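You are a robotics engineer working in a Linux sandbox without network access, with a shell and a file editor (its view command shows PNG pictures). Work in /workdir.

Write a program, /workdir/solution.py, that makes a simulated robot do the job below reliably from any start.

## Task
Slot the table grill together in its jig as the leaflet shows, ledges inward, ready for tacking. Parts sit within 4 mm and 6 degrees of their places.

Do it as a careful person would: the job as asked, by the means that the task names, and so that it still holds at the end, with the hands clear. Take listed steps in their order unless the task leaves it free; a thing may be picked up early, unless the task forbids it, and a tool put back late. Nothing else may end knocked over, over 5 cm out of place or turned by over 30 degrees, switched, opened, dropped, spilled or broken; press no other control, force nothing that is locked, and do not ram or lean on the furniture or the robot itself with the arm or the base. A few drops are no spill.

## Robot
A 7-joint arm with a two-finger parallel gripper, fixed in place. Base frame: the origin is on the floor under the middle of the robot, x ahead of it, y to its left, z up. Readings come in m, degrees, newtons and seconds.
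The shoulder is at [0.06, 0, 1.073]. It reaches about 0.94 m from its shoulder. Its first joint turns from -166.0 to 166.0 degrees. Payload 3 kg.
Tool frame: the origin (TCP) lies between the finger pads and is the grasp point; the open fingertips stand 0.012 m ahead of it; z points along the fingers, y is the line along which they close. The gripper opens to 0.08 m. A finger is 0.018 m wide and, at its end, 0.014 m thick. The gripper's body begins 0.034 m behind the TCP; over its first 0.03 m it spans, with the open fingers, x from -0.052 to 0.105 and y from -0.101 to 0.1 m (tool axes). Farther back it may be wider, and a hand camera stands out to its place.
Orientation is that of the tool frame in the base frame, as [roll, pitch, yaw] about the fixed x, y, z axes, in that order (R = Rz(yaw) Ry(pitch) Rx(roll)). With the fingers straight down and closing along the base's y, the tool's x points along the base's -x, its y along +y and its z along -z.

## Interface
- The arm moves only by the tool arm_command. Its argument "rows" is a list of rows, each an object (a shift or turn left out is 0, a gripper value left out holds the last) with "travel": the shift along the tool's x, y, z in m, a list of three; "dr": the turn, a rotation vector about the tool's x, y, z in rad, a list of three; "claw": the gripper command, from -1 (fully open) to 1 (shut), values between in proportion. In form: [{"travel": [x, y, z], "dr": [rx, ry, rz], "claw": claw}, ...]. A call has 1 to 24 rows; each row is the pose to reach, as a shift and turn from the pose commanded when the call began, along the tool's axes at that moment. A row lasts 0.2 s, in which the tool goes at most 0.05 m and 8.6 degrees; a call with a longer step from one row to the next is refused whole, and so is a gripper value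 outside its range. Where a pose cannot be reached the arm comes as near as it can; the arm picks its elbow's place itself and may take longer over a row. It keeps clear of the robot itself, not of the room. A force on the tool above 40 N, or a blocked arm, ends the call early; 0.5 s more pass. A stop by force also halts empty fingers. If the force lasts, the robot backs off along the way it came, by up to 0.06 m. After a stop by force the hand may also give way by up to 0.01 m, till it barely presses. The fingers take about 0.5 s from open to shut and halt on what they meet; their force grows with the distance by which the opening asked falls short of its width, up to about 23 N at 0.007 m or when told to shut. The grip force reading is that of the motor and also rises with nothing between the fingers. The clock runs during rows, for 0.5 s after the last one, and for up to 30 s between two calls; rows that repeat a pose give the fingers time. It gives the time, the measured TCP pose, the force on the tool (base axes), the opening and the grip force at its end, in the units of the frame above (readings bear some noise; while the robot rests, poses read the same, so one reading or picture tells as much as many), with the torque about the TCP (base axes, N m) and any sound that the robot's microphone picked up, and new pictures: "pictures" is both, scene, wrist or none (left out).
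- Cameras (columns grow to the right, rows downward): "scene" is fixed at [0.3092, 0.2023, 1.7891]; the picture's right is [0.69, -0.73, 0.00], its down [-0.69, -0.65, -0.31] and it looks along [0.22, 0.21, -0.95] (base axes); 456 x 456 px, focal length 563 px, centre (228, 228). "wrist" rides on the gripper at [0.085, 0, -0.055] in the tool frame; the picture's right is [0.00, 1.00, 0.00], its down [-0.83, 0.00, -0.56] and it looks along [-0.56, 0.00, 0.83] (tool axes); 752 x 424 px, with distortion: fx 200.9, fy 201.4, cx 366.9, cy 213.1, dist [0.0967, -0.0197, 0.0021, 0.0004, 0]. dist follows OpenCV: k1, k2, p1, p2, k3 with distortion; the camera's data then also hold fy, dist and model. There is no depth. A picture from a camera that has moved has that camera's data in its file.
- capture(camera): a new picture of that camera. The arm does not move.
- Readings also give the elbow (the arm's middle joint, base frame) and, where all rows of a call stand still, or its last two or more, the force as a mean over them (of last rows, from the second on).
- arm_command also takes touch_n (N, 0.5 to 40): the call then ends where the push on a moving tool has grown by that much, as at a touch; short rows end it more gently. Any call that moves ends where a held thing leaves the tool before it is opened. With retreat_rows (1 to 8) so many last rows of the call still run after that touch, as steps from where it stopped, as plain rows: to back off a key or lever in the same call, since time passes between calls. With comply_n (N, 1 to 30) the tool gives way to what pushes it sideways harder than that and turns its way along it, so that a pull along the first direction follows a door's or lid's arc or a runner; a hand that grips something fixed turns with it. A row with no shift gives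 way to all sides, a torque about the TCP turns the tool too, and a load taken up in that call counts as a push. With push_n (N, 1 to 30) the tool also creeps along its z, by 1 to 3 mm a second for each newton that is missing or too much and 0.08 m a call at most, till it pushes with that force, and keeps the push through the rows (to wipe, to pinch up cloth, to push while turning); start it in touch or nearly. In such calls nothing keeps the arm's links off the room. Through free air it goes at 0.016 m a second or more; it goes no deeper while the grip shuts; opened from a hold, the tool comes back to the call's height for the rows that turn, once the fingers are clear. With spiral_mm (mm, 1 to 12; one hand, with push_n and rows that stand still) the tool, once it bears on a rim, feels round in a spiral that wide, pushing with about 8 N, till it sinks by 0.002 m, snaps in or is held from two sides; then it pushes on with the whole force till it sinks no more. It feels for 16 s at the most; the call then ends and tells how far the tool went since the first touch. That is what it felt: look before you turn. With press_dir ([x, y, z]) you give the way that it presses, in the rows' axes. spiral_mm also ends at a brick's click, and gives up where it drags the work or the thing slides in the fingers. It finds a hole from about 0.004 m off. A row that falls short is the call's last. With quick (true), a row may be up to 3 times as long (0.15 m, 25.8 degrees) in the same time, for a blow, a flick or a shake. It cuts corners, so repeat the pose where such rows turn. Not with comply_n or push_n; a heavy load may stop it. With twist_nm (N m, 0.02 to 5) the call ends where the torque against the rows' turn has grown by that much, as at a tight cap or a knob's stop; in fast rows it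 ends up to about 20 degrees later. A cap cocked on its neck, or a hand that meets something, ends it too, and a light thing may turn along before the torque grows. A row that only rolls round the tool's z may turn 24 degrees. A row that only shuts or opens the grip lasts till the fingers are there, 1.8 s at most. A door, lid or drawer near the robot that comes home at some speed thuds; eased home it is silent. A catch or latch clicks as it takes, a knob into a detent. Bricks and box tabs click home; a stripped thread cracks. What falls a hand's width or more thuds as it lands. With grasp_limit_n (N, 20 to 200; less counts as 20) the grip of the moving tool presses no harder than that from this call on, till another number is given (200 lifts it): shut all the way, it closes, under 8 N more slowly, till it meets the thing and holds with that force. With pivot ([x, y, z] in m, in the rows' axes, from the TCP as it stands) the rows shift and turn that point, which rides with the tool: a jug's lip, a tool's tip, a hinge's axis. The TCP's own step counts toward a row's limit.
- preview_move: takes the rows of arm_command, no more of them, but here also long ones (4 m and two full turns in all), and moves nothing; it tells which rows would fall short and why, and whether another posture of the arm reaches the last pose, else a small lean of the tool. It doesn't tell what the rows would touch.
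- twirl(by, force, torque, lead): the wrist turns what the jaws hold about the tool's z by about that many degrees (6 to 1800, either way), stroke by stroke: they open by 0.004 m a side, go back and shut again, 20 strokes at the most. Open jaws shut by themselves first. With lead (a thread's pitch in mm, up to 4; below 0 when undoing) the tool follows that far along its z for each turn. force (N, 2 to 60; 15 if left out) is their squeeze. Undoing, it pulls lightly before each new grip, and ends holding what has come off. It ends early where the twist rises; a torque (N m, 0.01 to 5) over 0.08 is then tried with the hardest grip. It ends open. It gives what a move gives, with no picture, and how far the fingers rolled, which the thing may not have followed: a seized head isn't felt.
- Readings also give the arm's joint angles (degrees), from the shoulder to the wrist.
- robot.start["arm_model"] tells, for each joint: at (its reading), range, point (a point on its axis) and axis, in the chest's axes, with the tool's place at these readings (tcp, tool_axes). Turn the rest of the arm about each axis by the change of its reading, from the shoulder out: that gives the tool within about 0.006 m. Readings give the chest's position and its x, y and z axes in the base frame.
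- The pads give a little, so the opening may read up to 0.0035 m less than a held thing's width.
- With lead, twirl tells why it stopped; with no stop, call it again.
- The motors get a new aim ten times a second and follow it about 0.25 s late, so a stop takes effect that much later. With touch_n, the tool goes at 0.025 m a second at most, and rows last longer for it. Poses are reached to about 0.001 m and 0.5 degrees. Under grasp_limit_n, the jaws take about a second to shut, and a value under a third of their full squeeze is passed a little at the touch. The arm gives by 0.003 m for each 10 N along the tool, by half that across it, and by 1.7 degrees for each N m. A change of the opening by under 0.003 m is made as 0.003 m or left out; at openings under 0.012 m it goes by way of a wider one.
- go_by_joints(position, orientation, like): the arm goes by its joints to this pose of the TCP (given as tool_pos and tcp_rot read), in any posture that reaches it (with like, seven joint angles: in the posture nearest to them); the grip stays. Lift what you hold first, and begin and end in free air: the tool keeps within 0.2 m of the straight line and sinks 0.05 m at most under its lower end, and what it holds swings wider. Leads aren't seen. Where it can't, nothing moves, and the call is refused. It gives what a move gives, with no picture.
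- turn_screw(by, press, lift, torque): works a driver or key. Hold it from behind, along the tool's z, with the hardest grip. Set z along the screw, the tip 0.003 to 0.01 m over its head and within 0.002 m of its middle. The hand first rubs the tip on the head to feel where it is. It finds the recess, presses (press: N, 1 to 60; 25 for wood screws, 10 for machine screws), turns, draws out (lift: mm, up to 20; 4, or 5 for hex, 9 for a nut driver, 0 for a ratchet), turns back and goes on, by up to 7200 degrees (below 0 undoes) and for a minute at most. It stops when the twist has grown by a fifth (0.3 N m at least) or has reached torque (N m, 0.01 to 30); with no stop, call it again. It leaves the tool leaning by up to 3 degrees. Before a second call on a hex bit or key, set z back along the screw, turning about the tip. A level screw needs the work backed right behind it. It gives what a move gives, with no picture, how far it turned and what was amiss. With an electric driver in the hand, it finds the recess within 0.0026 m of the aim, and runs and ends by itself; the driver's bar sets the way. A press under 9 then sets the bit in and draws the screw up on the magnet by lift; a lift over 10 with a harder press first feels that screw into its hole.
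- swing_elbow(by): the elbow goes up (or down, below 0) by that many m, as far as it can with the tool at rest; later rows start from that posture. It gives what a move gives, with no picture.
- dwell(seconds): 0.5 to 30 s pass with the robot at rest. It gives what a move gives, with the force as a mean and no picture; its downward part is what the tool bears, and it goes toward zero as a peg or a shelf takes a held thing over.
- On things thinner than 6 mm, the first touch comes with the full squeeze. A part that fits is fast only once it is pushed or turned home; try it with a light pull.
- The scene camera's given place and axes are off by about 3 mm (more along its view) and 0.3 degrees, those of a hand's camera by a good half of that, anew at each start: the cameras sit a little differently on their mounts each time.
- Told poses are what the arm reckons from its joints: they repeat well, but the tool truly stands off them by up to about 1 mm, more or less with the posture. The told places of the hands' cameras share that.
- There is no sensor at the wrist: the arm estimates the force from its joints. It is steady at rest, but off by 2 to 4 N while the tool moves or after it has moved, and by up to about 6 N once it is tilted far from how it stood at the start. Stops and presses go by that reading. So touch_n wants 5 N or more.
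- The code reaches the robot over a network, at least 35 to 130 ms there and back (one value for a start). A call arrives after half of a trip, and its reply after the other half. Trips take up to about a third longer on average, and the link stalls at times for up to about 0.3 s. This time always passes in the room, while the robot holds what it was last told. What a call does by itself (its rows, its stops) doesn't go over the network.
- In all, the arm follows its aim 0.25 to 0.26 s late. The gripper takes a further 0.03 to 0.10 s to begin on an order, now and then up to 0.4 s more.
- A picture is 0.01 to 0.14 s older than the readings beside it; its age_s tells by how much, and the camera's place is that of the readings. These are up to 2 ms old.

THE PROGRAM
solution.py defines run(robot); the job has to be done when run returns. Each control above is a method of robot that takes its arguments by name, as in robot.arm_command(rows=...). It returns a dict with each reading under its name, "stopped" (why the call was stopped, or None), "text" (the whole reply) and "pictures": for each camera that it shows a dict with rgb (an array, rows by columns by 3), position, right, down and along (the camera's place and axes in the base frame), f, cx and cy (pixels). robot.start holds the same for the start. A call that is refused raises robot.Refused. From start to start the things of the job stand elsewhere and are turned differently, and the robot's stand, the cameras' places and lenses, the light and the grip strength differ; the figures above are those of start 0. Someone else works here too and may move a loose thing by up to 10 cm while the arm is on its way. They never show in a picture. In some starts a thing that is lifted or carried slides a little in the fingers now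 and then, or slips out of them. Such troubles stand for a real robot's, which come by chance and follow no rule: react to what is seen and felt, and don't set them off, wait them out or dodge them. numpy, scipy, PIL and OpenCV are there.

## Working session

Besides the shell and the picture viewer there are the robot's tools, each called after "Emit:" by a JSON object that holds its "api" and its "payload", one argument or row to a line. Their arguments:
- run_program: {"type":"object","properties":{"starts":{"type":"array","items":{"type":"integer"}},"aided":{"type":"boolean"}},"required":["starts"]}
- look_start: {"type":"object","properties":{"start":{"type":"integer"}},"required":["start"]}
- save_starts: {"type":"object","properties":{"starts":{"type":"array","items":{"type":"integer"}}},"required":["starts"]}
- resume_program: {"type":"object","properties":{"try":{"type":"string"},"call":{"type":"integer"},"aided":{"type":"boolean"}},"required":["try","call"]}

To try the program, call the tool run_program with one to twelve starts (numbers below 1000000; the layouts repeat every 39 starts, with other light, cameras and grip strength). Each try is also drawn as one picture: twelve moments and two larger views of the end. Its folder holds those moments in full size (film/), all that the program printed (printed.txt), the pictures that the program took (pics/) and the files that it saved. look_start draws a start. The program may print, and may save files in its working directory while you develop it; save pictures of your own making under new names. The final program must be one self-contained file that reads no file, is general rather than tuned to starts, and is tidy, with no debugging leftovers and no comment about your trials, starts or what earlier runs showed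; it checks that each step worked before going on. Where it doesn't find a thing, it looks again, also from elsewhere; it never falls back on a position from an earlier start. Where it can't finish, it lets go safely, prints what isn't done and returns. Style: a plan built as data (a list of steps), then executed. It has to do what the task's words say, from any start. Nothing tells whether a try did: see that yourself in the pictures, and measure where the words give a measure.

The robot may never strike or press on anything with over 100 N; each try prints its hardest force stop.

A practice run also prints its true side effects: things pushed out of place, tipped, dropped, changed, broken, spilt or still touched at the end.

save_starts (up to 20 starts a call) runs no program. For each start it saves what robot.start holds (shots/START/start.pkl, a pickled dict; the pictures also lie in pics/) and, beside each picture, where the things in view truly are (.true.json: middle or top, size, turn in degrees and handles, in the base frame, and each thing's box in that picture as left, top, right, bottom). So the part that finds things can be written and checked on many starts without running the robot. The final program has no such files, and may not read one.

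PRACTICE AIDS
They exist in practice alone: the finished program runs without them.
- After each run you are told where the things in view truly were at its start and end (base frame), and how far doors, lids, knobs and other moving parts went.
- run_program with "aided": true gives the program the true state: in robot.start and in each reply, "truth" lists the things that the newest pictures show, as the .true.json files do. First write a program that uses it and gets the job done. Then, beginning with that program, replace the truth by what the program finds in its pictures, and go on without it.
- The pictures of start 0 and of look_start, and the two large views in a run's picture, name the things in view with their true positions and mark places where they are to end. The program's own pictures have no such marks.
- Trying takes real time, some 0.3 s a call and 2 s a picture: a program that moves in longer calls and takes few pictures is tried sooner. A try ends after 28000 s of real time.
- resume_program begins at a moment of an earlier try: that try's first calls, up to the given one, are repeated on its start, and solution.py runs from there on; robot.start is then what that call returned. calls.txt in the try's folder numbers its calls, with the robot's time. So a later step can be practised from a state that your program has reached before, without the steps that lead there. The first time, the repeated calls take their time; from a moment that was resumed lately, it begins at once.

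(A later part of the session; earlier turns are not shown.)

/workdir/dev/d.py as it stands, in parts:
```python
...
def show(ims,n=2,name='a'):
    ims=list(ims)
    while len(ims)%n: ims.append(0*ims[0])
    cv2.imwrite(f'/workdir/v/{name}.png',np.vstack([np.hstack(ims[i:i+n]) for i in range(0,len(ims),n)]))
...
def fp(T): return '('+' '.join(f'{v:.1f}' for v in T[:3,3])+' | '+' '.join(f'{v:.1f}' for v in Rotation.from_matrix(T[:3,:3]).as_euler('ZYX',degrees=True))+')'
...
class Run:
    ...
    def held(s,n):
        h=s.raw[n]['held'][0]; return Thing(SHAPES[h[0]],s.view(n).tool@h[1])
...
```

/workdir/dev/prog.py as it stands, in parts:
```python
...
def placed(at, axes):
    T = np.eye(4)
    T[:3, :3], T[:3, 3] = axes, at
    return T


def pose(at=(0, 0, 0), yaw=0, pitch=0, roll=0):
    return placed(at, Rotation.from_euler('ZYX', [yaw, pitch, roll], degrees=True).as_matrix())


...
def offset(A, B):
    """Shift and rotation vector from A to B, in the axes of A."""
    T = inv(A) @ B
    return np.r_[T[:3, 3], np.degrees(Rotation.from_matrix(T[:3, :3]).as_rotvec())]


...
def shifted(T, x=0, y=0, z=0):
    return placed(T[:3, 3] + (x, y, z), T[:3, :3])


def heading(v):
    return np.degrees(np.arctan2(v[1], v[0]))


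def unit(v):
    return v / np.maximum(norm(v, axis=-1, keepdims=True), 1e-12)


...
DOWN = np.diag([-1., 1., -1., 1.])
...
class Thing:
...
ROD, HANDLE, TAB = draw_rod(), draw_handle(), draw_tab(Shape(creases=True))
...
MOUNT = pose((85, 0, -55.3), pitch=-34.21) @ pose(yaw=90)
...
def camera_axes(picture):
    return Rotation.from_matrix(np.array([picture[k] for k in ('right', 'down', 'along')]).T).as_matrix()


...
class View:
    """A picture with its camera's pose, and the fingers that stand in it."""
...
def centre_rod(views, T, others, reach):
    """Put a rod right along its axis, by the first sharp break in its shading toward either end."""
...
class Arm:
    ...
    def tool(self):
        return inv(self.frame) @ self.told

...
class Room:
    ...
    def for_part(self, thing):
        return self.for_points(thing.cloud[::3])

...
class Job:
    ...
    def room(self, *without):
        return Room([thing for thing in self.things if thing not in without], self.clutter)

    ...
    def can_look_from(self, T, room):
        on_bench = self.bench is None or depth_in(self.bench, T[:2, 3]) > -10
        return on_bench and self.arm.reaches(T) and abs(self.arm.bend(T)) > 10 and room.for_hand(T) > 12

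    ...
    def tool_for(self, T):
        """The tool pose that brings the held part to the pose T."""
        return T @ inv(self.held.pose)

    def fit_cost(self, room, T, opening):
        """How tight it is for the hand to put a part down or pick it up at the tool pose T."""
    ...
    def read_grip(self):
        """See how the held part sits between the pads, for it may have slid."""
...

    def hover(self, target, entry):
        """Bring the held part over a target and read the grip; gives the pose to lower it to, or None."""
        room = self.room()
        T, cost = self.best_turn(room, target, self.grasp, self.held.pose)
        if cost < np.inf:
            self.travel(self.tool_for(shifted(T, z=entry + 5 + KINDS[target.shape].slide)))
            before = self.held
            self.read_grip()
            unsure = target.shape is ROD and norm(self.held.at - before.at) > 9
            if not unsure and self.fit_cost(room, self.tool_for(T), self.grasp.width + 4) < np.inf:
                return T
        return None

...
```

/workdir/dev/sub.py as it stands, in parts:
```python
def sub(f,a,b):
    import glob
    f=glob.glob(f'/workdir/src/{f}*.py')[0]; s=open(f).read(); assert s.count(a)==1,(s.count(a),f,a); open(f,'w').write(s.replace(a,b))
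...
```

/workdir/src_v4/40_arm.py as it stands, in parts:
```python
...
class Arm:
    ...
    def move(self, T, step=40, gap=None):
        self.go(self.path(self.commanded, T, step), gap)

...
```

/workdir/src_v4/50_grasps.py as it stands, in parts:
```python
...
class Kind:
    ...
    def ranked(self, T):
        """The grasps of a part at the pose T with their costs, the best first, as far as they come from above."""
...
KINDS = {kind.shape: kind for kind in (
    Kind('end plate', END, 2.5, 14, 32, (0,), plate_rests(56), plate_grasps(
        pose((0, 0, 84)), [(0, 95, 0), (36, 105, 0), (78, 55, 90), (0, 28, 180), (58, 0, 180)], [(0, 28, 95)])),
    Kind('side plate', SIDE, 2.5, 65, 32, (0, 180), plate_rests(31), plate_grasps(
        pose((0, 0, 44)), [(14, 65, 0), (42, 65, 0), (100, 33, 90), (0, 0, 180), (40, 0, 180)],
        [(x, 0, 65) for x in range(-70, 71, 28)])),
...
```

```bash
cd /workdir/dev; grep -n "def rod_grasps" -A16 ../src/50_grasps.py; cat > c_.py <<'E'
from d import *
import json
def load(n,run='049_start500'):
    j=json.load(open(f'/workdir/runs/{run}/pics/{n:03d}_wrist.json')); j['rgb']=cv2.imread(f'/workdir/runs/{run}/pics/{n:03d}_wrist.png')[:,:,::-1].copy()
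    cam=placed(np.array(j['position'])*1000-(0,0,740),camera_axes(j)); tool=cam@inv(MOUNT)
    return View(j,cam,tool,9)
g=sorted(KINDS[ROD].ranked(pose((0,0,20))),key=lambda x:x[0])[:6]
for c,x in g: print(c,fp(x.pose@DOWN),fp(x.grip))
ims=[]
for n in (611,629,648,668,688,690,692):
    v=load(n); T=pose(v.tool[:3,3],heading(v.tool[:3,0]))
    print(n,fp(v.tool@DOWN),[round(offset(T@pose((0,0,z)),centre_rod([v],T@pose((0,0,z)),(),45))[0],1) for z in (-6,-4,-2,0,2,4)])
    ims.append(cv2.resize(v.rgb[125:265,317:417,::-1],None,fx=4,fy=4,interpolation=cv2.INTER_CUBIC))
show(ims[-4:],4)
E
python c_.py
```

```text
109:def rod_grasps():
110-    """Anywhere along it, and with the fingers barely open for one that lies among its fellows on the grill."""
111-    yield from grasps(np.eye(4), 9.2, (22, 16), (*span(72, 12), 66, -66), span(40, 10), span(6, 3), (11, 7, 4.4, 2.8))
112-    yield from grasps(np.eye(4), 9.2, (13.4,), span(36, 12), span(20, 10), (0,), (11, 7), 3)
113-
114-
115-def handle_grasps():
116-    """By the bars from either side, by the roller's ends, and across the roller."""
117-    for roll in (0, 180):
118-        yield from grasps(pose((19.5, 0, 12), roll=roll) @ pose((0, 0, 2.5)), 25, (40, 32), (0,), span(20, 10), span(8, 4))
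119-    for turn in range(0, 360, 10):
120-        yield from grasps(pose((44, 0, 11), pitch=turn), 70, (80,), depths=(12, 8, 4), extra=AWKWARD)
121-    for y, closing, turn in itertools.product((-24, 0, 24), (0, 90), range(0, 360, 15)):
122-        site = pose((44, y, 11), pitch=closing) @ pose(yaw=90, pitch=turn)
123-        yield from grasps(site, 22, (32,), depths=(12, 8), extra=AWKWARD + 2)
124-
125-
0.0 (0.0 0.0 1.3 | 0.0 0.0 0.0) (0.0 0.0 1.3 | 180.0 0.0 180.0)
0.1 (0.0 0.0 1.3 | 180.0 0.0 0.0) (0.0 0.0 1.3 | 0.0 0.0 180.0)
0.16000000000000003 (12.0 0.0 1.3 | 0.0 0.0 0.0) (12.0 0.0 1.3 | 180.0 0.0 180.0)
0.16000000000000003 (-12.0 0.0 1.3 | 0.0 0.0 0.0) (-12.0 0.0 1.3 | 180.0 0.0 180.0)
0.26 (-12.0 0.0 1.3 | 180.0 0.0 0.0) (12.0 0.0 1.3 | 0.0 0.0 180.0)
0.26 (12.0 0.0 1.3 | 180.0 0.0 0.0) (-12.0 0.0 1.3 | 0.0 0.0 180.0)
611 (334.6 392.2 134.7 | 45.3 9.9 0.1) [np.float64(-11.8), np.float64(18.2), np.float64(17.8), np.float64(17.2), np.float64(-10.2), np.float64(-10.0)]
629 (335.4 392.4 134.2 | 44.9 9.9 0.1) [np.float64(-11.5), np.float64(18.5), np.float64(18.0), np.float64(17.2), np.float64(21.0), np.float64(-9.8)]
648 (335.7 392.5 135.1 | 44.9 9.7 0.1) [np.float64(-11.8), np.float64(18.5), np.float64(18.0), np.float64(17.5), np.float64(-10.2), np.float64(-10.0)]
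668 (336.0 392.1 134.8 | 45.1 10.0 -0.0) [np.float64(-10.5), np.float64(18.5), np.float64(18.0), np.float64(17.5), np.float64(21.0), np.float64(-9.0)]
688 (335.1 391.9 134.4 | 45.2 9.5 0.1) [np.float64(-11.0), np.float64(18.2), np.float64(17.8), np.float64(17.2), np.float64(-9.8), np.float64(-9.5)]
690 (405.6 185.0 43.8 | 45.2 9.7 -0.3) [np.float64(-12.0), np.float64(-11.8), np.float64(-11.2), np.float64(-11.0), np.float64(-10.8), np.float64(-10.2)]
692 (394.5 173.0 44.1 | 45.2 9.7 -0.3) [np.float64(-12.0), np.float64(-11.8), np.float64(-11.3), np.float64(-11.0), np.float64(-10.8), np.float64(-10.3)]
```

View /workdir/v/a.png

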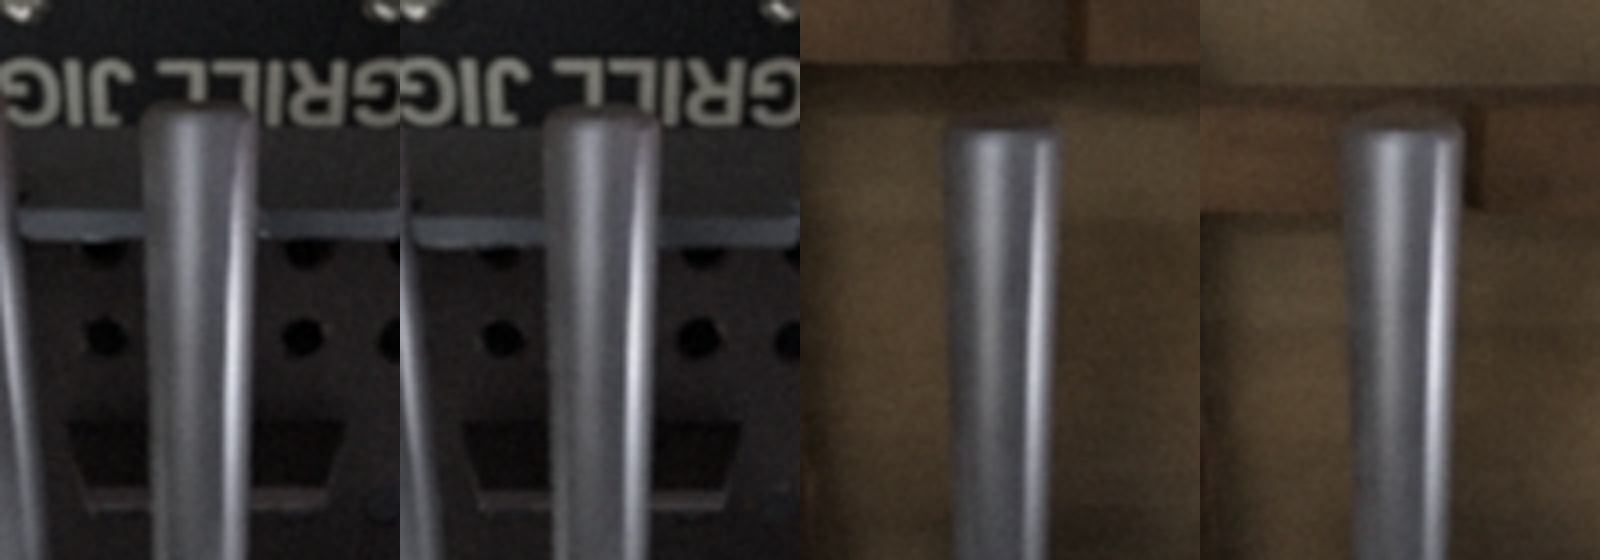

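```bash
cd /workdir/dev; cp -r ../src ../src_v5; grep -n "def move" -A14 ../src/40_arm.py; grep -n "def for_part" -A8 ../src/35_volume.py; cat > a_.py <<'E'
from sub import *
sub('60','''    def hover(self, target, entry):
''','''    def grip_is_sure(self, room):
        """Read the grip; a rod that seems to have slid far is looked at again before another background."""
        before, start = self.held, self.arm.commanded
        self.read_grip()
        if before.shape is not ROD or norm(self.held.at - before.at) < 9:
            return True
        for way in (50, -50):
            T = shifted(start, *way * unit(start[:2, 0]), 45)
            if self.can_look_from(T, room) and room.for_part(Thing(ROD, T @ before.pose)) > 15:
                self.held = before
                self.arm.move(T)
                self.read_grip()
                self.arm.move(start)
                break
        return norm(self.held.at - before.at) < 4

    def hover(self, target, entry):
''')
sub('60','''            before = self.held
            self.read_grip()
            unsure = target.shape is ROD and norm(self.held.at - before.at) > 9
            if not unsure and self.fit_cost(room, self.tool_for(T), self.grasp.width + 4) < np.inf:
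''','''            if self.grip_is_sure(room) and self.fit_cost(room, self.tool_for(T), self.grasp.width + 4) < np.inf:
''')
E
python a_.py; cd ..; dev/build.sh dev/t_log.py
```

```text
142:    def move(self, T, step=40, gap=None):
143-        self.go(self.path(self.commanded, T, step), gap)
144-
145-    def feel(self, T, step=3, touch=7):
146-        """Go slowly to T or till the hand meets something; tells whether it did."""
147-        return self.follow(self.path(self.commanded, T, step), touch_n=touch) or self.lag > 4
148-
149-    def trim(self, T, point=(0, 0, 0)):
150-        """Correct the tool till a point of it stands as it would at T; gives the shift that takes."""
151-        for _ in range(3):
152-            miss = apply(T, point) - apply(self.tool, point)
153-            if norm(miss * (1, 1, 0.6)) < 0.75:
154-                break
155-            self.move(shifted(self.commanded, *np.clip(0.8 * miss, -3, 3)))
156-        return (self.commanded - T)[:3, 3]
2451 solution.py
```

Emit:
{"api": "run_program", "payload": {
  "starts": [500,508,509,510,511,512,513,515,516,517]
}}

```text
start 500: the program ran to its end; ended at 1813 s after 994 calls; force stops 0; side effects: none; picture: runs/050_start500/film.png
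truly, at the start (base frame, m): end plate middle [0.181, 0.533, 0.798], turned 45.0 degrees; side plate middle [0.119, 0.595, 0.778], turned 45.0 degrees; grill handle middle [0.119, 0.41, 0.752], turned -130.0 degrees; end plate middle [0.211, 0.503, 0.798], turned 45.0 degrees; side plate middle [0.149, 0.565, 0.778], turned 45.0 degrees; grill handle middle [0.256, 0.237, 0.752], turned 164.0 degrees; charcoal plate middle [0.582, 0.294, 0.754], turned 136.0 degrees; grill rod middle [0.327, 0.459, 0.753], turned 48.0 degrees; grill rod middle [0.511, 0.222, 0.745], turned 154.0 degrees; grill rod middle [0.421, 0.145, 0.76], turned 45.0 degrees; grill rod middle [0.392, 0.354, 0.753], turned 9.0 degrees; grill rod middle [0.477, 0.088, 0.76], turned 45.0 degrees; short mitred tube middle [0.521, 0.023, 0.75], turned 45.0 degrees; short mitred tube middle [0.558, -0.013, 0.75], turned 45.0 degrees; long mitred tube middle [0.645, 0.147, 0.75], turned 45.0 degrees; locating peg middle [0.614, -0.044, 0.772], turned -45.0 degrees
truly, at the end (base frame, m): end plate middle [0.288, 0.456, 0.757], turned -137.0 degrees; side plate middle [0.122, 0.599, 0.778], turned 45.0 degrees; grill handle middle [0.119, 0.41, 0.752], turned -130.0 degrees; end plate middle [0.015, 0.501, 0.746], turned -63.0 degrees; side plate middle [0.433, 0.475, 0.753], turned -45.0 degrees; grill handle middle [0.227, 0.284, 0.752], turned -135.0 degrees; charcoal plate middle [0.582, 0.294, 0.754], turned 136.0 degrees; grill rod middle [0.365, 0.2, 0.76], turned 45.0 degrees; grill rod middle [0.511, 0.222, 0.745], turned 154.0 degrees; grill rod middle [0.421, 0.145, 0.76], turned 45.0 degrees; grill rod middle [0.393, 0.173, 0.76], turned 45.0 degrees; grill rod middle [0.477, 0.088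, 0.76], turned 45.0 degrees; short mitred tube middle [0.521, 0.023, 0.75], turned 45.0 degrees; long mitred tube middle [0.645, 0.147, 0.75], turned 45.0 degrees; short mitred tube middle [0.558, -0.013, 0.75], turned 45.0 degrees; long mitred tube middle [0.682, 0.11, 0.75], turned 45.0 degrees
fit the far side plate: the side plate would not go down
fit the far side plate: the side plate would not go down
fit the far side plate: the side plate is not where it was
fit the far side plate: the side plate would not go down
fit the far side plate: the side plate would not go down
fit the far side plate: the side plate would not go down
fit the far side plate: there is no room to grasp the side plate
fit the far side plate: there is no room to grasp the side plate
fit the far side plate: there is no room to grasp the side plate
fit the far side plate: there is no room to grasp the side plate
Not done: fit the far side plate, fit the near side plate, fit the charcoal plate, fit rod 1, fit rod 2, fit rod 3, fit rod 4, fit rod 5, fit the right handle, fit the left handle
time 1812.8 cpu 599 views 155 calls 993

start 508: the program ran to its end; ended at 771 s after 362 calls; force stops 0; side effects: none; picture: runs/050_start508/film.png
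truly, at the start (base frame, m): end plate middle [0.322, 0.604, 0.798], turned 45.0 degrees; side plate middle [0.26, 0.666, 0.778], turned 45.0 degrees; grill handle middle [0.221, 0.453, 0.752], turned 67.0 degrees; end plate middle [0.353, 0.573, 0.798], turned 45.0 degrees; side plate middle [0.291, 0.636, 0.778], turned 45.0 degrees; grill handle middle [0.424, 0.295, 0.752], turned -111.0 degrees; charcoal plate middle [0.719, 0.332, 0.754], turned 27.0 degrees; grill rod middle [0.441, 0.44, 0.753], turned -60.0 degrees; grill rod middle [0.575, 0.531, 0.751], turned -16.0 degrees; grill rod middle [0.483, 0.48, 0.753], turned 127.0 degrees; grill rod middle [0.59, 0.187, 0.76], turned 45.0 degrees; grill rod middle [0.636, 0.139, 0.745], turned -127.0 degrees
truly, at the end (base frame, m): end plate middle [0.432, 0.523, 0.8], turned -135.0 degrees; side plate middle [0.442, 0.427, 0.82], turned 135.0 degrees; grill handle middle [0.558, 0.396, 0.84], turned -45.0 degrees; end plate middle [0.537, 0.417, 0.8], turned 45.0 degrees; side plate middle [0.527, 0.512, 0.82], turned 135.0 degrees; grill handle middle [0.41, 0.544, 0.84], turned 135.0 degrees; charcoal plate middle [0.484, 0.471, 0.807], turned -45.0 degrees; grill rod middle [0.505, 0.45, 0.849], turned -135.0 degrees; grill rod middle [0.524, 0.43, 0.849], turned -135.0 degrees; grill rod middle [0.485, 0.47, 0.849], turned 45.0 degrees; grill rod middle [0.465, 0.489, 0.849], turned 45.0 degrees; grill rod middle [0.445, 0.51, 0.849], turned -135.0 degrees; leaflet middle [0.778, 0.608, 0.873], turned -38.0 degrees; long mitred tube middle [0.786, 0.218, 0.75], turned 45.0 degrees; short mitred tube middle [0.663, 0.094, 0.75], turned 45.0 degrees
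fit the left end plate: the part slipped out of the fingers
fit rod 5: the fingers met something on their way down
The grill is slotted together.
time 770.6 cpu 181 views 96 calls 361

start 509: the program ran to its end; ended at 719 s after 334 calls; force stops 1, the hardest at 40 N; side effects: none; picture: runs/050_start509/film.png
truly, at the start (base frame, m): end plate middle [0.555, 0.099, 0.798], turned 0.0 degrees; side plate middle [0.555, 0.187, 0.778], turned 0.0 degrees; grill handle middle [0.385, -0.01, 0.752], turned 134.0 degrees; end plate middle [0.555, 0.056, 0.798], turned 0.0 degrees; side plate middle [0.555, 0.144, 0.778], turned 0.0 degrees; grill handle middle [0.402, -0.123, 0.752], turned 100.0 degrees; charcoal plate middle [0.606, -0.389, 0.754], turned -89.0 degrees; grill rod middle [0.519, -0.074, 0.753], turned -110.0 degrees; grill rod middle [0.45, -0.305, 0.76], turned 0.0 degrees; grill rod middle [0.45, -0.345, 0.76], turned 0.0 degrees; grill rod middle [0.444, -0.384, 0.76], turned 0.0 degrees; grill rod middle [0.713, -0.295, 0.745], turned -75.0 degrees; short mitred tube middle [0.435, -0.502, 0.75], turned 0.0 degrees; short mitred tube middle [0.435, -0.554, 0.75], turned 0.0 degrees; long mitred tube middle [0.61, -0.502, 0.75], turned 0.0 degrees; locating peg middle [0.405, -0.615, 0.772], turned -90.0 degrees
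truly, at the end (base frame, m): end plate middle [0.575, -0.036, 0.801], turned 180.0 degrees; side plate middle [0.516, -0.11, 0.82], turned 90.0 degrees; grill handle middle [0.575, -0.005, 0.841], turned 90.0 degrees; end plate middle [0.576, -0.184, 0.801], turned 0.0 degrees; side plate middle [0.635, -0.11, 0.82], turned 90.0 degrees; grill handle middle [0.576, -0.215, 0.84], turned -90.0 degrees; charcoal plate middle [0.575, -0.112, 0.807], turned 90.0 degrees; grill rod middle [0.575, -0.054, 0.849], turned -180.0 degrees; grill rod middle [0.575, -0.138, 0.849], turned 0.0 degrees; grill rod middle [0.576, -0.11, 0.849], turned 0.0 degrees; grill rod middle [0.575, -0.082, 0.849], turned 0.0 degrees; grill rod middle [0.575, -0.166, 0.849], turned -180.0 degrees; leaflet middle [0.888, -0.246, 0.873], turned -90.0 degrees; long mitred tube middle [0.61, -0.502, 0.75], turned 0.0 degrees; short mitred tube middle [0.435, -0.502, 0.75], turned 0.0 degrees
fit the left handle: the fingers missed the handle
The grill is slotted together.
time 718.7 cpu 151 views 80 calls 333

start 510: the program ran to its end; ended at 903 s after 391 calls; force stops 0; side effects: none; picture: runs/050_start510/film.png
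truly, at the start (base frame, m): end plate middle [0.555, 0.099, 0.798], turned 0.0 degrees; side plate middle [0.555, 0.187, 0.778], turned 0.0 degrees; grill handle middle [0.412, 0.056, 0.752], turned 150.0 degrees; end plate middle [0.555, 0.056, 0.798], turned 0.0 degrees; side plate middle [0.555, 0.144, 0.778], turned 0.0 degrees; grill handle middle [0.4, -0.19, 0.752], turned -138.0 degrees; charcoal plate middle [0.662, -0.357, 0.754], turned 88.0 degrees; grill rod middle [0.402, -0.385, 0.76], turned -180.0 degrees; grill rod middle [0.547, -0.193, 0.753], turned -140.0 degrees; grill rod middle [0.45, -0.345, 0.76], turned 0.0 degrees; grill rod middle [0.491, -0.471, 0.745], turned -61.0 degrees; grill rod middle [0.574, -0.388, 0.745], turned -91.0 degrees
truly, at the end (base frame, m): end plate middle [0.575, -0.036, 0.801], turned -180.0 degrees; side plate middle [0.515, -0.11, 0.82], turned 90.0 degrees; grill handle middle [0.575, -0.215, 0.84], turned -90.0 degrees; end plate middle [0.575, -0.184, 0.801], turned 0.0 degrees; side plate middle [0.635, -0.11, 0.82], turned 90.0 degrees; grill handle middle [0.575, -0.005, 0.84], turned 90.0 degrees; charcoal plate middle [0.575, -0.11, 0.807], turned 90.0 degrees; grill rod middle [0.575, -0.082, 0.849], turned -180.0 degrees; grill rod middle [0.575, -0.138, 0.849], turned -180.0 degrees; grill rod middle [0.575, -0.166, 0.849], turned 0.0 degrees; grill rod middle [0.576, -0.054, 0.849], turned -180.0 degrees; grill rod middle [0.576, -0.11, 0.849], turned -180.0 degrees; leaflet middle [0.875, -0.1, 0.873], turned -97.0 degrees; long mitred tube middle [0.61, -0.502, 0.75], turned 0.0 degrees; short mitred tube middle [0.435, -0.502, 0.75], turned 0.0 degrees
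fit the left end plate: the part slipped out of the fingers
fit the left end plate: the fingers met something on their way down
fit rod 1: the part slipped out of the fingers
The grill is slotted together.
time 903.1 cpu 230 views 110 calls 390

start 511: the program ran to its end; ended at 682 s after 310 calls; force stops 1, the hardest at 40 N; side effects: none; picture: runs/050_start511/film.png
truly, at the start (base frame, m): end plate middle [0.287, 0.498, 0.798], turned 45.0 degrees; side plate middle [0.225, 0.56, 0.778], turned 45.0 degrees; grill handle middle [0.273, 0.291, 0.752], turned -67.0 degrees; end plate middle [0.318, 0.467, 0.798], turned 45.0 degrees; side plate middle [0.255, 0.53, 0.778], turned 45.0 degrees; grill handle middle [0.402, 0.165, 0.752], turned -60.0 degrees; charcoal plate middle [0.68, 0.245, 0.754], turned -116.0 degrees; grill rod middle [0.258, 0.213, 0.745], turned 134.0 degrees; grill rod middle [0.395, 0.379, 0.756], turned 58.0 degrees; grill rod middle [0.527, 0.11, 0.76], turned 45.0 degrees; grill rod middle [0.555, 0.081, 0.76], turned 45.0 degrees; grill rod middle [0.612, 0.0, 0.745], turned 46.0 degrees
truly, at the end (base frame, m): end plate middle [0.397, 0.417, 0.801], turned -135.0 degrees; side plate middle [0.407, 0.322, 0.82], turned 135.0 degrees; grill handle middle [0.523, 0.29, 0.84], turned -45.0 degrees; end plate middle [0.502, 0.312, 0.801], turned 45.0 degrees; side plate middle [0.492, 0.407, 0.82], turned 135.0 degrees; grill handle middle [0.375, 0.438, 0.84], turned 135.0 degrees; charcoal plate middle [0.448, 0.366, 0.807], turned -45.0 degrees; grill rod middle [0.43, 0.384, 0.849], turned -135.0 degrees; grill rod middle [0.449, 0.363, 0.849], turned 45.0 degrees; grill rod middle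 [0.469, 0.344, 0.849], turned 45.0 degrees; grill rod middle [0.489, 0.324, 0.849], turned 45.0 degrees; grill rod middle [0.41, 0.404, 0.849], turned 45.0 degrees; leaflet middle [0.739, 0.498, 0.873], turned -40.0 degrees; long mitred tube middle [0.751, 0.112, 0.75], turned 45.0 degrees; short mitred tube middle [0.627, -0.012, 0.75], turned 45.0 degrees
The grill is slotted together.
time 681.9 cpu 146 views 77 calls 309

start 512: the program ran to its end; ended at 644 s after 290 calls; force stops 0; side effects: none; picture: runs/050_start512/film.png
truly, at the start (base frame, m): end plate middle [0.216, 0.568, 0.798], turned 45.0 degrees; side plate middle [0.154, 0.631, 0.778], turned 45.0 degrees; grill handle middle [0.148, 0.44, 0.752], turned -160.0 degrees; end plate middle [0.247, 0.538, 0.798], turned 45.0 degrees; side plate middle [0.185, 0.6, 0.778], turned 45.0 degrees; grill handle middle [0.299, 0.304, 0.752], turned 133.0 degrees; charcoal plate middle [0.579, 0.315, 0.754], turned -28.0 degrees; grill rod middle [0.588, 0.152, 0.745], turned 48.0 degrees; grill rod middle [0.496, 0.403, 0.753], turned -129.0 degrees; grill rod middle [0.359, 0.219, 0.745], turned 21.0 degrees; grill rod middle [0.484, 0.152, 0.76], turned 45.0 degrees; grill rod middle [0.492, 0.107, 0.756], turned 49.0 degrees
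truly, at the end (base frame, m): end plate middle [0.326, 0.487, 0.8], turned -135.0 degrees; side plate middle [0.336, 0.392, 0.82], turned 135.0 degrees; grill handle middle [0.452, 0.361, 0.84], turned -45.0 degrees; end plate middle [0.43, 0.382, 0.8], turned 45.0 degrees; side plate middle [0.42, 0.477, 0.82], turned 135.0 degrees; grill handle middle [0.304, 0.509, 0.84], turned 135.0 degrees; charcoal plate middle [0.378, 0.434, 0.807], turned 135.0 degrees; grill rod middle [0.359, 0.454, 0.849], turned 45.0 degrees; grill rod middle [0.398, 0.414, 0.849], turned 45.0 degrees; grill rod middle [0.339, 0.475, 0.849], turned -135.0 degrees; grill rod middle [0.378, 0.434, 0.849], turned 45.0 degrees; grill rod middle [0.418, 0.395, 0.849], turned 45.0 degrees; leaflet middle [0.543, 0.719, 0.873], turned -45.0 degrees; long mitred tube middle [0.68, 0.182, 0.75], turned 45.0 degrees; short mitred tube middle [0.556, 0.059, 0.75], turned 45.0 degrees
The grill is slotted together.
time 643.9 cpu 129 views 72 calls 289

start 513: the program ran to its end; ended at 720 s after 332 calls; force stops 0; side effects: none; picture: runs/050_start513/film.png
truly, at the start (base frame, m): end plate middle [0.358, 0.639, 0.798], turned 45.0 degrees; side plate middle [0.296, 0.701, 0.778], turned 45.0 degrees; grill handle middle [0.317, 0.441, 0.752], turned 135.0 degrees; end plate middle [0.388, 0.609, 0.798], turned 45.0 degrees; side plate middle [0.326, 0.671, 0.778], turned 45.0 degrees; grill handle middle [0.419, 0.358, 0.752], turned 164.0 degrees; charcoal plate middle [0.719, 0.382, 0.754], turned 127.0 degrees; grill rod middle [0.538, 0.552, 0.753], turned 145.0 degrees; grill rod middle [0.569, 0.279, 0.76], turned 45.0 degrees; grill rod middle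 [0.505, 0.185, 0.745], turned 135.0 degrees; grill rod middle [0.626, 0.223, 0.76], turned 45.0 degrees; grill rod middle [0.641, 0.145, 0.745], turned -136.0 degrees; short mitred tube middle [0.698, 0.129, 0.75], turned 45.0 degrees; short mitred tube middle [0.735, 0.093, 0.75], turned 45.0 degrees; locating peg middle [0.757, 0.028, 0.772], turned -45.0 degrees; locating peg middle [0.791, 0.062, 0.772], turned -45.0 degrees
truly, at the end (base frame, m): end plate middle [0.468, 0.558, 0.8], turned -135.0 degrees; side plate middle [0.478, 0.463, 0.82], turned 135.0 degrees; grill handle middle [0.446, 0.58, 0.84], turned 135.0 degrees; end plate middle [0.572, 0.453, 0.8], turned 45.0 degrees; side plate middle [0.563, 0.548, 0.82], turned 135.0 degrees; grill handle middle [0.594, 0.432, 0.84], turned -45.0 degrees; charcoal plate middle [0.518, 0.505, 0.807], turned 135.0 degrees; grill rod middle [0.54, 0.485, 0.849], turned 45.0 degrees; grill rod middle [0.559, 0.465, 0.849], turned 45.0 degrees; grill rod middle [0.501, 0.526, 0.849], turned 45.0 degrees; grill rod middle [0.52, 0.505, 0.849], turned 45.0 degrees; grill rod middle [0.481, 0.546, 0.849], turned 45.0 degrees; leaflet middle [0.698, 0.733, 0.873], turned -52.0 degrees; long mitred tube middle [0.822, 0.253, 0.75], turned 45.0 degrees; short mitred tube middle [0.698, 0.129, 0.75], turned 45.0 degrees
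fit rod 5: the fingers missed the rod
The grill is slotted together.
time 720.2 cpu 151 views 79 calls 331

start 515: the program ran to its end; ended at 1044 s after 447 calls; force stops 0; side effects: none; picture: runs/050_start515/film.png
truly, at the start (base frame, m): end plate middle [0.705, 0.099, 0.798], turned 0.0 degrees; side plate middle [0.705, 0.187, 0.778], turned 0.0 degrees; grill handle middle [0.568, -0.057, 0.752], turned 162.0 degrees; end plate middle [0.705, 0.056, 0.798], turned 0.0 degrees; side plate middle [0.705, 0.144, 0.778], turned 0.0 degrees; grill handle middle [0.541, 0.07, 0.752], turned 127.0 degrees; charcoal plate middle [0.828, -0.369, 0.754], turned -87.0 degrees; grill rod middle [0.729, -0.374, 0.745], turned -95.0 degrees; grill rod middle [0.883, -0.136, 0.745], turned -51.0 degrees; grill rod middle [0.6, -0.345, 0.76], turned 0.0 degrees; grill rod middle [0.534, -0.172, 0.745], turned 49.0 degrees; grill rod middle [0.715, -0.201, 0.753], turned 53.0 degrees; short mitred tube middle [0.585, -0.502, 0.75], turned 0.0 degrees; locating peg middle [0.555, -0.615, 0.772], turned -90.0 degrees; short mitred tube middle [0.585, -0.554, 0.75], turned 0.0 degrees; locating peg middle [0.603, -0.615, 0.772], turned -90.0 degrees
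truly, at the end (base frame, m): end plate middle [0.725, -0.036, 0.8], turned -180.0 degrees; side plate middle [0.665, -0.11, 0.82], turned 90.0 degrees; grill handle middle [0.725, -0.215, 0.84], turned -90.0 degrees; end plate middle [0.725, -0.184, 0.8], turned 0.0 degrees; side plate middle [0.785, -0.11, 0.82], turned 90.0 degrees; grill handle middle [0.726, -0.005, 0.84], turned 90.0 degrees; charcoal plate middle [0.726, -0.109, 0.807], turned 90.0 degrees; grill rod middle [0.725, -0.054, 0.849], turned 180.0 degrees; grill rod middle [0.726, -0.166, 0.849], turned -180.0 degrees; grill rod middle [0.725, -0.11, 0.849], turned 0.0 degrees; grill rod middle [0.725, -0.082, 0.849], turned 0.0 degrees; grill rod middle [0.725, -0.138, 0.849], turned 0.0 degrees; leaflet middle [1.028, -0.131, 0.873], turned -88.0 degrees; long mitred tube middle [0.76, -0.502, 0.75], turned 0.0 degrees; short mitred tube middle [0.585, -0.502, 0.75], turned 0.0 degrees
fit rod 1: the part slipped out of the fingers
fit rod 4: the part slipped out of the fingers
fit rod 4: the fingers met something on their way down
The grill is slotted together.
time 1044.2 cpu 253 views 123 calls 446

start 516: the program ran to its end; ended at 671 s after 292 calls; force stops 0; side effects: none; picture: runs/050_start516/film.png
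truly, at the start (base frame, m): end plate middle [0.358, 0.568, 0.798], turned 45.0 degrees; side plate middle [0.296, 0.631, 0.778], turned 45.0 degrees; grill handle middle [0.357, 0.355, 0.752], turned -42.0 degrees; end plate middle [0.388, 0.538, 0.798], turned 45.0 degrees; side plate middle [0.326, 0.6, 0.778], turned 45.0 degrees; grill handle middle [0.45, 0.239, 0.752], turned 178.0 degrees; charcoal plate middle [0.758, 0.356, 0.754], turned -37.0 degrees; grill rod middle [0.496, 0.391, 0.753], turned 66.0 degrees; grill rod middle [0.569, 0.209, 0.76], turned 45.0 degrees; grill rod middle [0.598, 0.18, 0.76], turned 45.0 degrees; grill rod middle [0.717, 0.252, 0.745], turned 147.0 degrees; grill rod middle [0.64, 0.068, 0.745], turned -140.0 degrees
truly, at the end (base frame, m): end plate middle [0.468, 0.487, 0.8], turned -135.0 degrees; side plate middle [0.478, 0.393, 0.82], turned 135.0 degrees; grill handle middle [0.446, 0.509, 0.84], turned 135.0 degrees; end plate middle [0.572, 0.383, 0.8], turned 45.0 degrees; side plate middle [0.562, 0.478, 0.82], turned 135.0 degrees; grill handle middle [0.594, 0.361, 0.84], turned -45.0 degrees; charcoal plate middle [0.521, 0.434, 0.807], turned 135.0 degrees; grill rod middle [0.54, 0.415, 0.849], turned 45.0 degrees; grill rod middle [0.56, 0.395, 0.849], turned 45.0 degrees; grill rod middle [0.52, 0.435, 0.849], turned 45.0 degrees; grill rod middle [0.5, 0.454, 0.849], turned 45.0 degrees; grill rod middle [0.48, 0.474, 0.849], turned -135.0 degrees; leaflet middle [0.745, 0.639, 0.873], turned -48.0 degrees; long mitred tube middle [0.822, 0.182, 0.75], turned 45.0 degrees; short mitred tube middle [0.698, 0.059, 0.75], turned 45.0 degrees
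The grill is slotted together.
time 670.7 cpu 127 views 72 calls 291

start 517: the program ran to its end; ended at 908 s after 399 calls; force stops 0; side effects: none; picture: runs/050_start517/film.png
truly, at the start (base frame, m): end plate middle [0.322, 0.604, 0.798], turned 45.0 degrees; side plate middle [0.26, 0.666, 0.778], turned 45.0 degrees; grill handle middle [0.227, 0.495, 0.752], turned 133.0 degrees; end plate middle [0.353, 0.573, 0.798], turned 45.0 degrees; side plate middle [0.291, 0.636, 0.778], turned 45.0 degrees; grill handle middle [0.378, 0.317, 0.752], turned -46.0 degrees; charcoal plate middle [0.69, 0.353, 0.754], turned 145.0 degrees; grill rod middle [0.517, 0.511, 0.756], turned -84.0 degrees; grill rod middle [0.534, 0.244, 0.76], turned 45.0 degrees; grill rod middle [0.405, 0.437, 0.758], turned 163.0 degrees; grill rod middle [0.639, 0.099, 0.745], turned 48.0 degrees; grill rod middle [0.629, 0.143, 0.745], turned 45.0 degrees
truly, at the end (base frame, m): end plate middle [0.432, 0.522, 0.8], turned -135.0 degrees; side plate middle [0.442, 0.427, 0.82], turned 135.0 degrees; grill handle middle [0.558, 0.396, 0.84], turned -45.0 degrees; end plate middle [0.536, 0.417, 0.8], turned 45.0 degrees; side plate middle [0.527, 0.512, 0.82], turned 135.0 degrees; grill handle middle [0.41, 0.544, 0.84], turned 135.0 degrees; charcoal plate middle [0.486, 0.47, 0.807], turned 135.0 degrees; grill rod middle [0.484, 0.469, 0.849], turned -135.0 degrees; grill rod middle [0.524, 0.43, 0.849], turned 45.0 degrees; grill rod middle [0.505, 0.45, 0.849], turned 45.0 degrees; grill rod middle [0.446, 0.51, 0.849], turned 45.0 degrees; grill rod middle [0.465, 0.49, 0.849], turned 45.0 degrees; leaflet middle [0.782, 0.595, 0.873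], turned -43.0 degrees; long mitred tube middle [0.786, 0.218, 0.75], turned 45.0 degrees; short mitred tube middle [0.651, 0.084, 0.75], turned 46.0 degrees
fit the left handle: the part slipped out of the fingers
fit the left handle: the part slipped out of the fingers
The grill is slotted together.
time 908.0 cpu 218 views 115 calls 398
```

```bash
cd /workdir; grep -n "fit \|inspect\|read_grip\|!!\|mesh_side\|STOP" runs/050_start500/log.txt | cut -c1-210 | sed -n 1,90p
```

```text
69: 116.6 c43        STOP stopped in row 8: touch tool(4.3 -68.6 22.5 | 144.2 -9.5 0.1) F [-1.7, -0.9, 2.8] gap 21.9 []
76: 123.3 c46      read_grip -> None ROD(-0.4 0.0 10.0 | -180.0 -9.8 -180.0)s0.00  
103: 162.0 c59        STOP stopped in row 8: touch tool(18.0 51.9 21.4 | 3.7 0.1 0.1) F [0.4, -1.0, 0.4] gap 21.9 []
111: 168.4 c62      read_grip -> None ROD(-12.2 0.0 9.5 | -180.0 0.1 -180.0)s0.00  
120: 173.2 c66          STOP stopped in row 8: touch tool(-137.9 -156.8 28.1 | -0.1 0.1 -0.1) F [-0.7, -0.8, -1.3] gap 8.9 []
143: 207.3 c79         STOP stopped in row 11: touch tool(-159.0 0.2 14.6 | 179.9 -9.8 0.2) F [0.4, 0.1, -1.3] gap 24.8 []
149: 210.2 c81  fit END(0.0 -80.0 8.0 | 0.0 0.0 0.0)s0.00
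169: 239.1 c92     read_grip -> None END(-1.2 0.0 83.9 | 180.0 0.2 180.0)s0.00  
177: 244.6 c95         STOP stopped in row 10: touch tool(-0.3 -79.9 92.6 | 0.1 0.0 -0.1) F [-1.8, -1.1, -0.7] gap 3.0 []
186: 249.8 c99    inspect END(0.0 -80.0 8.0 | 0.0 0.0 0.0)s0.00 [v28] -> END(0.3 -79.7 9.2 | -0.1 -0.1 -0.0)s0.57 OK 
188: 249.8 c99  fit -> None  cpu 5
189: 249.8 c99  fit END(0.0 80.0 8.0 | 180.0 0.0 0.0)s0.00
211: 282.1 c112    read_grip -> None END(-0.5 -0.0 84.6 | 0.0 0.1 180.0)s0.00  
219: 287.4 c115        STOP stopped in row 9: touch tool(-0.1 79.5 93.2 | 0.1 0.2 0.1) F [1.2, -1.4, -2.5] gap 3.0 []
228: 292.6 c119   inspect END(0.0 80.0 8.0 | 180.0 0.0 0.0)s0.00 [v32] -> END(0.8 79.6 8.9 | -180.0 0.3 -2.7)s0.62 OK 
230: 292.6 c119 fit -> None  cpu 5
231: 292.6 c119 fit SIDE(60.0 0.0 48.0 | 90.0 0.0 0.0)s0.00
246: 310.3 c127  put SIDE(60.0 0.0 48.0 | 90.0 0.0 0.0)s0.00 65 <bound method Job.mesh_side_plate of <<run_path>.Job object at 0x7f20dbfb9550>>
251: 318.0 c130    read_grip -> None SIDE(1.4 0.0 42.8 | 180.0 -7.8 180.0)s0.00  
253: 318.0 c130   mesh_side_plate (60.0 0.0 48.0 | 90.0 0.0 0.0)
266: 326.8 c134         STOP stopped in row 2: touch tool(60.4 -4.6 116.4 | 89.9 -6.9 0.2) F [-0.2, -1.4, -3.2] gap 3.0 []
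269: 328.0 c135        STOP stopped in row 2: touch tool(59.9 -4.4 116.2 | 90.0 -6.8 -0.2) F [1.8, -1.0, -4.6] gap 3.0 []
271: 328.0 c135   mesh_side_plate -> [ 0. -0.  0.]  
274: 329.2 c136        STOP stopped in row 3: touch tool(60.2 -4.2 116.2 | 89.9 -6.8 -0.0) F [2.8, -0.8, -3.2] gap 3.0 []
279: 332.2 c139        STOP stopped in row 4: touch tool(59.2 -3.9 116.3 | 90.0 -7.6 -0.3) F [4.1, -1.6, -5.9] gap 3.0 []
284: 335.1 c142        STOP stopped in row 4: touch tool(60.7 -4.5 116.3 | 90.1 -8.1 0.3) F [1.2, -2.9, -5.9] gap 3.0 []
289: 338.1 c145        STOP stopped in row 4: touch tool(60.2 -3.9 116.3 | 90.1 -8.0 0.0) F [1.2, -1.5, -3.0] gap 3.0 []
294: 342.6 c148        STOP stopped in row 12: touch tool(59.9 -4.7 96.6 | 90.0 -8.3 -0.2) F [-0.5, 1.7, -3.0] gap 3.0 []
299: 345.7 c151        STOP stopped in row 5: touch tool(59.2 -3.6 95.5 | 90.0 -7.8 0.1) F [-2.0, 0.6, -2.7] gap 3.0 []
304: 348.7 c154        STOP stopped in row 4: touch tool(60.2 -4.3 95.6 | 89.7 -7.9 -0.1) F [-2.3, -1.6, -1.1] gap 3.0 []
309: 351.8 c157        STOP stopped in row 5: touch tool(60.9 -3.9 95.1 | 90.1 -7.7 0.2) F [-3.2, -3.3, -1.4] gap 3.0 []
314: 354.8 c160        STOP stopped in row 4: touch tool(59.9 -4.4 95.6 | 90.3 -7.9 -0.2) F [-1.6, 1.2, -2.1] gap 3.0 []
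316: 354.8 c160   lower !! Trouble the side plate would not go down
320: 358.1 c162    read_grip -> None SIDE(1.4 0.0 41.3 | 180.0 -18.8 180.0)s0.00  
322: 358.1 c162   mesh_side_plate (60.0 0.0 48.0 | 90.0 0.0 0.0)
329: 363.5 c165         STOP stopped in row 10: touch tool(60.6 -12.1 139.0 | 90.0 -18.7 0.0) F [-1.6, 1.6, -2.4] gap 3.0 []
334: 367.2 c168         STOP stopped in row 8: touch tool(59.0 -10.6 131.6 | 90.0 -18.6 -0.1) F [2.9, 1.8, -3.9] gap 3.0 []
339: 370.1 c171         STOP stopped in row 4: touch tool(60.6 -10.1 131.9 | 89.8 -18.9 0.3) F [-1.7, -1.1, -4.5] gap 3.0 []
344: 373.2 c174         STOP stopped in row 5: touch tool(60.5 -9.0 131.2 | 90.0 -19.0 0.0) F [-0.5, 0.3, -7.0] gap 3.0 []
349: 376.1 c177         STOP stopped in row 4: touch tool(59.7 -11.5 130.5 | 90.0 -19.0 0.0) F [1.3, -1.3, -1.9] gap 3.0 []
354: 379.2 c180         STOP stopped in row 5: touch tool(59.1 -9.4 129.2 | 90.2 -18.9 -0.4) F [0.3, -0.8, -4.8] gap 3.0 []
359: 382.0 c183         STOP stopped in row 3: touch tool(60.8 -10.3 129.4 | 89.9 -19.0 0.5) F [-1.6, -3.4, -2.2] gap 3.0 []
364: 385.1 c186         STOP stopped in row 5: touch tool(60.8 -10.0 128.6 | 89.9 -18.6 0.1) F [-3.0, -4.3, -3.7] gap 3.0 []
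369: 388.3 c189         STOP stopped in row 5: touch tool(60.4 -11.5 126.4 | 90.2 -18.5 -0.2) F [0.4, 0.7, -3.9] gap 3.0 []
371: 388.3 c189    lower !! Trouble the side plate would not go down
372: 388.3 c189   mesh_side_plate !! Trouble the side plate would not go down
376: 391.5 c191    read_grip -> None SIDE(2.6 0.0 44.7 | 180.0 -18.8 180.0)s0.00  
378: 391.5 c191   mesh_side_plate (60.0 0.0 48.0 | 90.0 0.0 0.0)
384: 396.2 c193         STOP stopped in row 12: touch tool(60.2 -12.0 135.6 | 90.2 -19.1 -0.2) F [-0.9, -0.8, -2.4] gap 3.0 []
389: 399.4 c196         STOP stopped in row 5: touch tool(59.0 -11.3 135.0 | 90.1 -18.8 0.1) F [0.4, 0.8, -4.5] gap 3.0 []
394: 402.6 c199         STOP stopped in row 5: touch tool(60.4 -12.6 134.4 | 89.7 -18.7 -0.0) F [-0.8, -0.7, -1.3] gap 3.0 []
399: 405.3 c202         STOP stopped in row 3: touch tool(60.2 -10.1 135.2 | 90.2 -19.2 -0.2) F [-0.4, -1.2, -1.5] gap 3.0 []
404: 408.3 c205         STOP stopped in row 4: touch tool(60.4 -13.1 134.3 | 90.2 -18.8 0.1) F [-1.4, -1.4, -3.1] gap 3.0 []
409: 411.4 c208         STOP stopped in row 5: touch tool(59.2 -11.1 133.9 | 90.1 -18.6 -0.1) F [0.2, 2.2, -3.2] gap 3.0 []
414: 414.4 c211         STOP stopped in row 4: touch tool(60.2 -13.1 134.0 | 89.9 -19.1 0.4) F [-2.7, -3.5, -2.1] gap 3.0 []
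419: 417.4 c214         STOP stopped in row 4: touch tool(60.7 -10.8 134.2 | 90.0 -18.8 0.0) F [-1.9, -2.0, -1.9] gap 3.0 []
424: 420.6 c217         STOP stopped in row 5: touch tool(60.3 -13.0 132.6 | 89.8 -18.6 0.2) F [0.6, 0.4, -3.2] gap 3.0 []
426: 420.6 c217    lower !! Trouble the side plate would not go down
427: 420.6 c217   mesh_side_plate !! Trouble the side plate would not go down
428: 420.6 c217  put !! Trouble the side plate would not go down
429: 420.6 c217 fit !! Trouble the side plate would not go down
437: 435.1 c222       STOP stopped in row 21: touch tool(-8.2 202.9 62.3 | 180.0 -18.6 -0.3) F [1.2, -1.5, -2.1] gap 3.0 []
442: 438.1 c224 fit SIDE(60.0 0.0 48.0 | 90.0 0.0 0.0)s0.00
459: 459.7 c234  put SIDE(60.0 0.0 48.0 | 90.0 0.0 0.0)s0.00 65 <bound method Job.mesh_side_plate of <<run_path>.Job object at 0x7f20dbfb9550>>
464: 467.1 c237    read_grip -> None SIDE(1.7 0.0 42.5 | 180.0 -8.0 180.0)s0.00  
466: 467.1 c237   mesh_side_plate (60.0 0.0 48.0 | 90.0 0.0 0.0)
473: 473.4 c240         STOP stopped in row 15: touch tool(60.2 -4.3 127.0 | 89.9 -8.0 -0.0) F [1.1, -1.9, -3.5] gap 3.0 []
478: 476.6 c243         STOP stopped in row 5: touch tool(59.3 -5.3 124.8 | 90.0 -8.0 0.0) F [1.5, -0.9, -3.1] gap 3.0 []
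483: 479.6 c246         STOP stopped in row 4: touch tool(60.7 -4.5 124.8 | 89.9 -7.9 0.1) F [0.7, -1.3, -1.8] gap 3.0 []
488: 482.7 c249         STOP stopped in row 5: touch tool(60.3 -3.7 124.1 | 90.1 -8.1 0.2) F [0.4, -2.2, -3.8] gap 3.0 []
493: 486.3 c252         STOP stopped in row 7: touch tool(59.5 -7.2 117.5 | 90.2 -8.0 -0.4) F [2.2, -1.4, -3.9] gap 3.0 []
501: 490.8 c256        STOP stopped in row 2: touch tool(59.6 -4.3 116.2 | 89.9 -7.8 -0.1) F [2.1, -4.6, -1.6] gap 3.0 []
503: 490.8 c256   mesh_side_plate -> [-0.1 -0.6  0. ]  
506: 491.9 c257        STOP stopped in row 3: touch tool(59.4 -4.4 116.4 | 89.9 -7.8 -0.1) F [3.5, -3.5, -4.2] gap 3.0 []
511: 494.9 c260        STOP stopped in row 4: touch tool(59.4 -4.4 116.4 | 90.0 -8.0 -0.2) F [3.6, -1.9, -4.0] gap 3.0 []
516: 497.9 c263        STOP stopped in row 4: touch tool(59.9 -4.4 116.4 | 90.2 -8.1 0.2) F [0.0, -1.3, -1.4] gap 3.0 []
521: 500.9 c266        STOP stopped in row 4: touch tool(59.4 -4.6 116.3 | 90.1 -8.2 0.2) F [-0.8, -2.7, -1.4] gap 3.0 []
526: 503.8 c269        STOP stopped in row 4: touch tool(59.9 -5.5 116.4 | 90.1 -8.5 0.0) F [-1.4, -1.9, -2.0] gap 3.0 []
531: 506.6 c272        STOP stopped in row 4: touch tool(59.3 -4.3 116.9 | 89.9 -8.1 -0.2) F [1.3, -2.8, -2.0] gap 3.0 []
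537: 511.1 c276        STOP stopped in row 8: touch tool(60.7 -6.4 106.4 | 90.0 -7.6 0.1) F [-3.1, -4.3, -1.6] gap 3.0 []
542: 513.9 c279        STOP stopped in row 3: touch tool(60.9 -5.0 108.3 | 90.0 -7.6 0.1) F [-2.2, -5.8, -2.5] gap 3.0 []
545: 514.7 c280   lower !! Bumped the hand met something
549: 517.9 c282    read_grip -> None SIDE(7.7 0.0 42.7 | 180.0 -20.0 180.0)s0.00  
551: 517.9 c282   mesh_side_plate (60.0 0.0 48.0 | 90.0 0.0 0.0)
559: 523.8 c286         STOP stopped in row 8: touch tool(60.2 -7.3 146.0 | 90.3 -20.3 -0.4) F [0.0, 0.5, -4.2] gap 3.0 []
564: 526.8 c289         STOP stopped in row 4: touch tool(58.5 -8.4 145.9 | 90.5 -20.5 -0.3) F [-0.5, 2.4, -2.5] gap 3.0 []
569: 529.7 c292         STOP stopped in row 4: touch tool(58.6 -8.0 144.6 | 90.4 -19.7 0.0) F [1.9, 1.6, -4.1] gap 3.0 []
574: 532.7 c295         STOP stopped in row 5: touch tool(59.2 -7.5 144.7 | 89.8 -20.1 -0.0) F [1.0, 3.2, -4.0] gap 3.0 []
579: 535.8 c298         STOP stopped in row 5: touch tool(59.0 -9.6 144.4 | 89.9 -20.1 -0.0) F [1.9, 2.4, -3.8] gap 3.0 []
584: 538.7 c301         STOP stopped in row 4: touch tool(57.0 -7.2 145.3 | 90.6 -19.9 -0.5) F [4.6, 4.7, -2.7] gap 3.0 []
```

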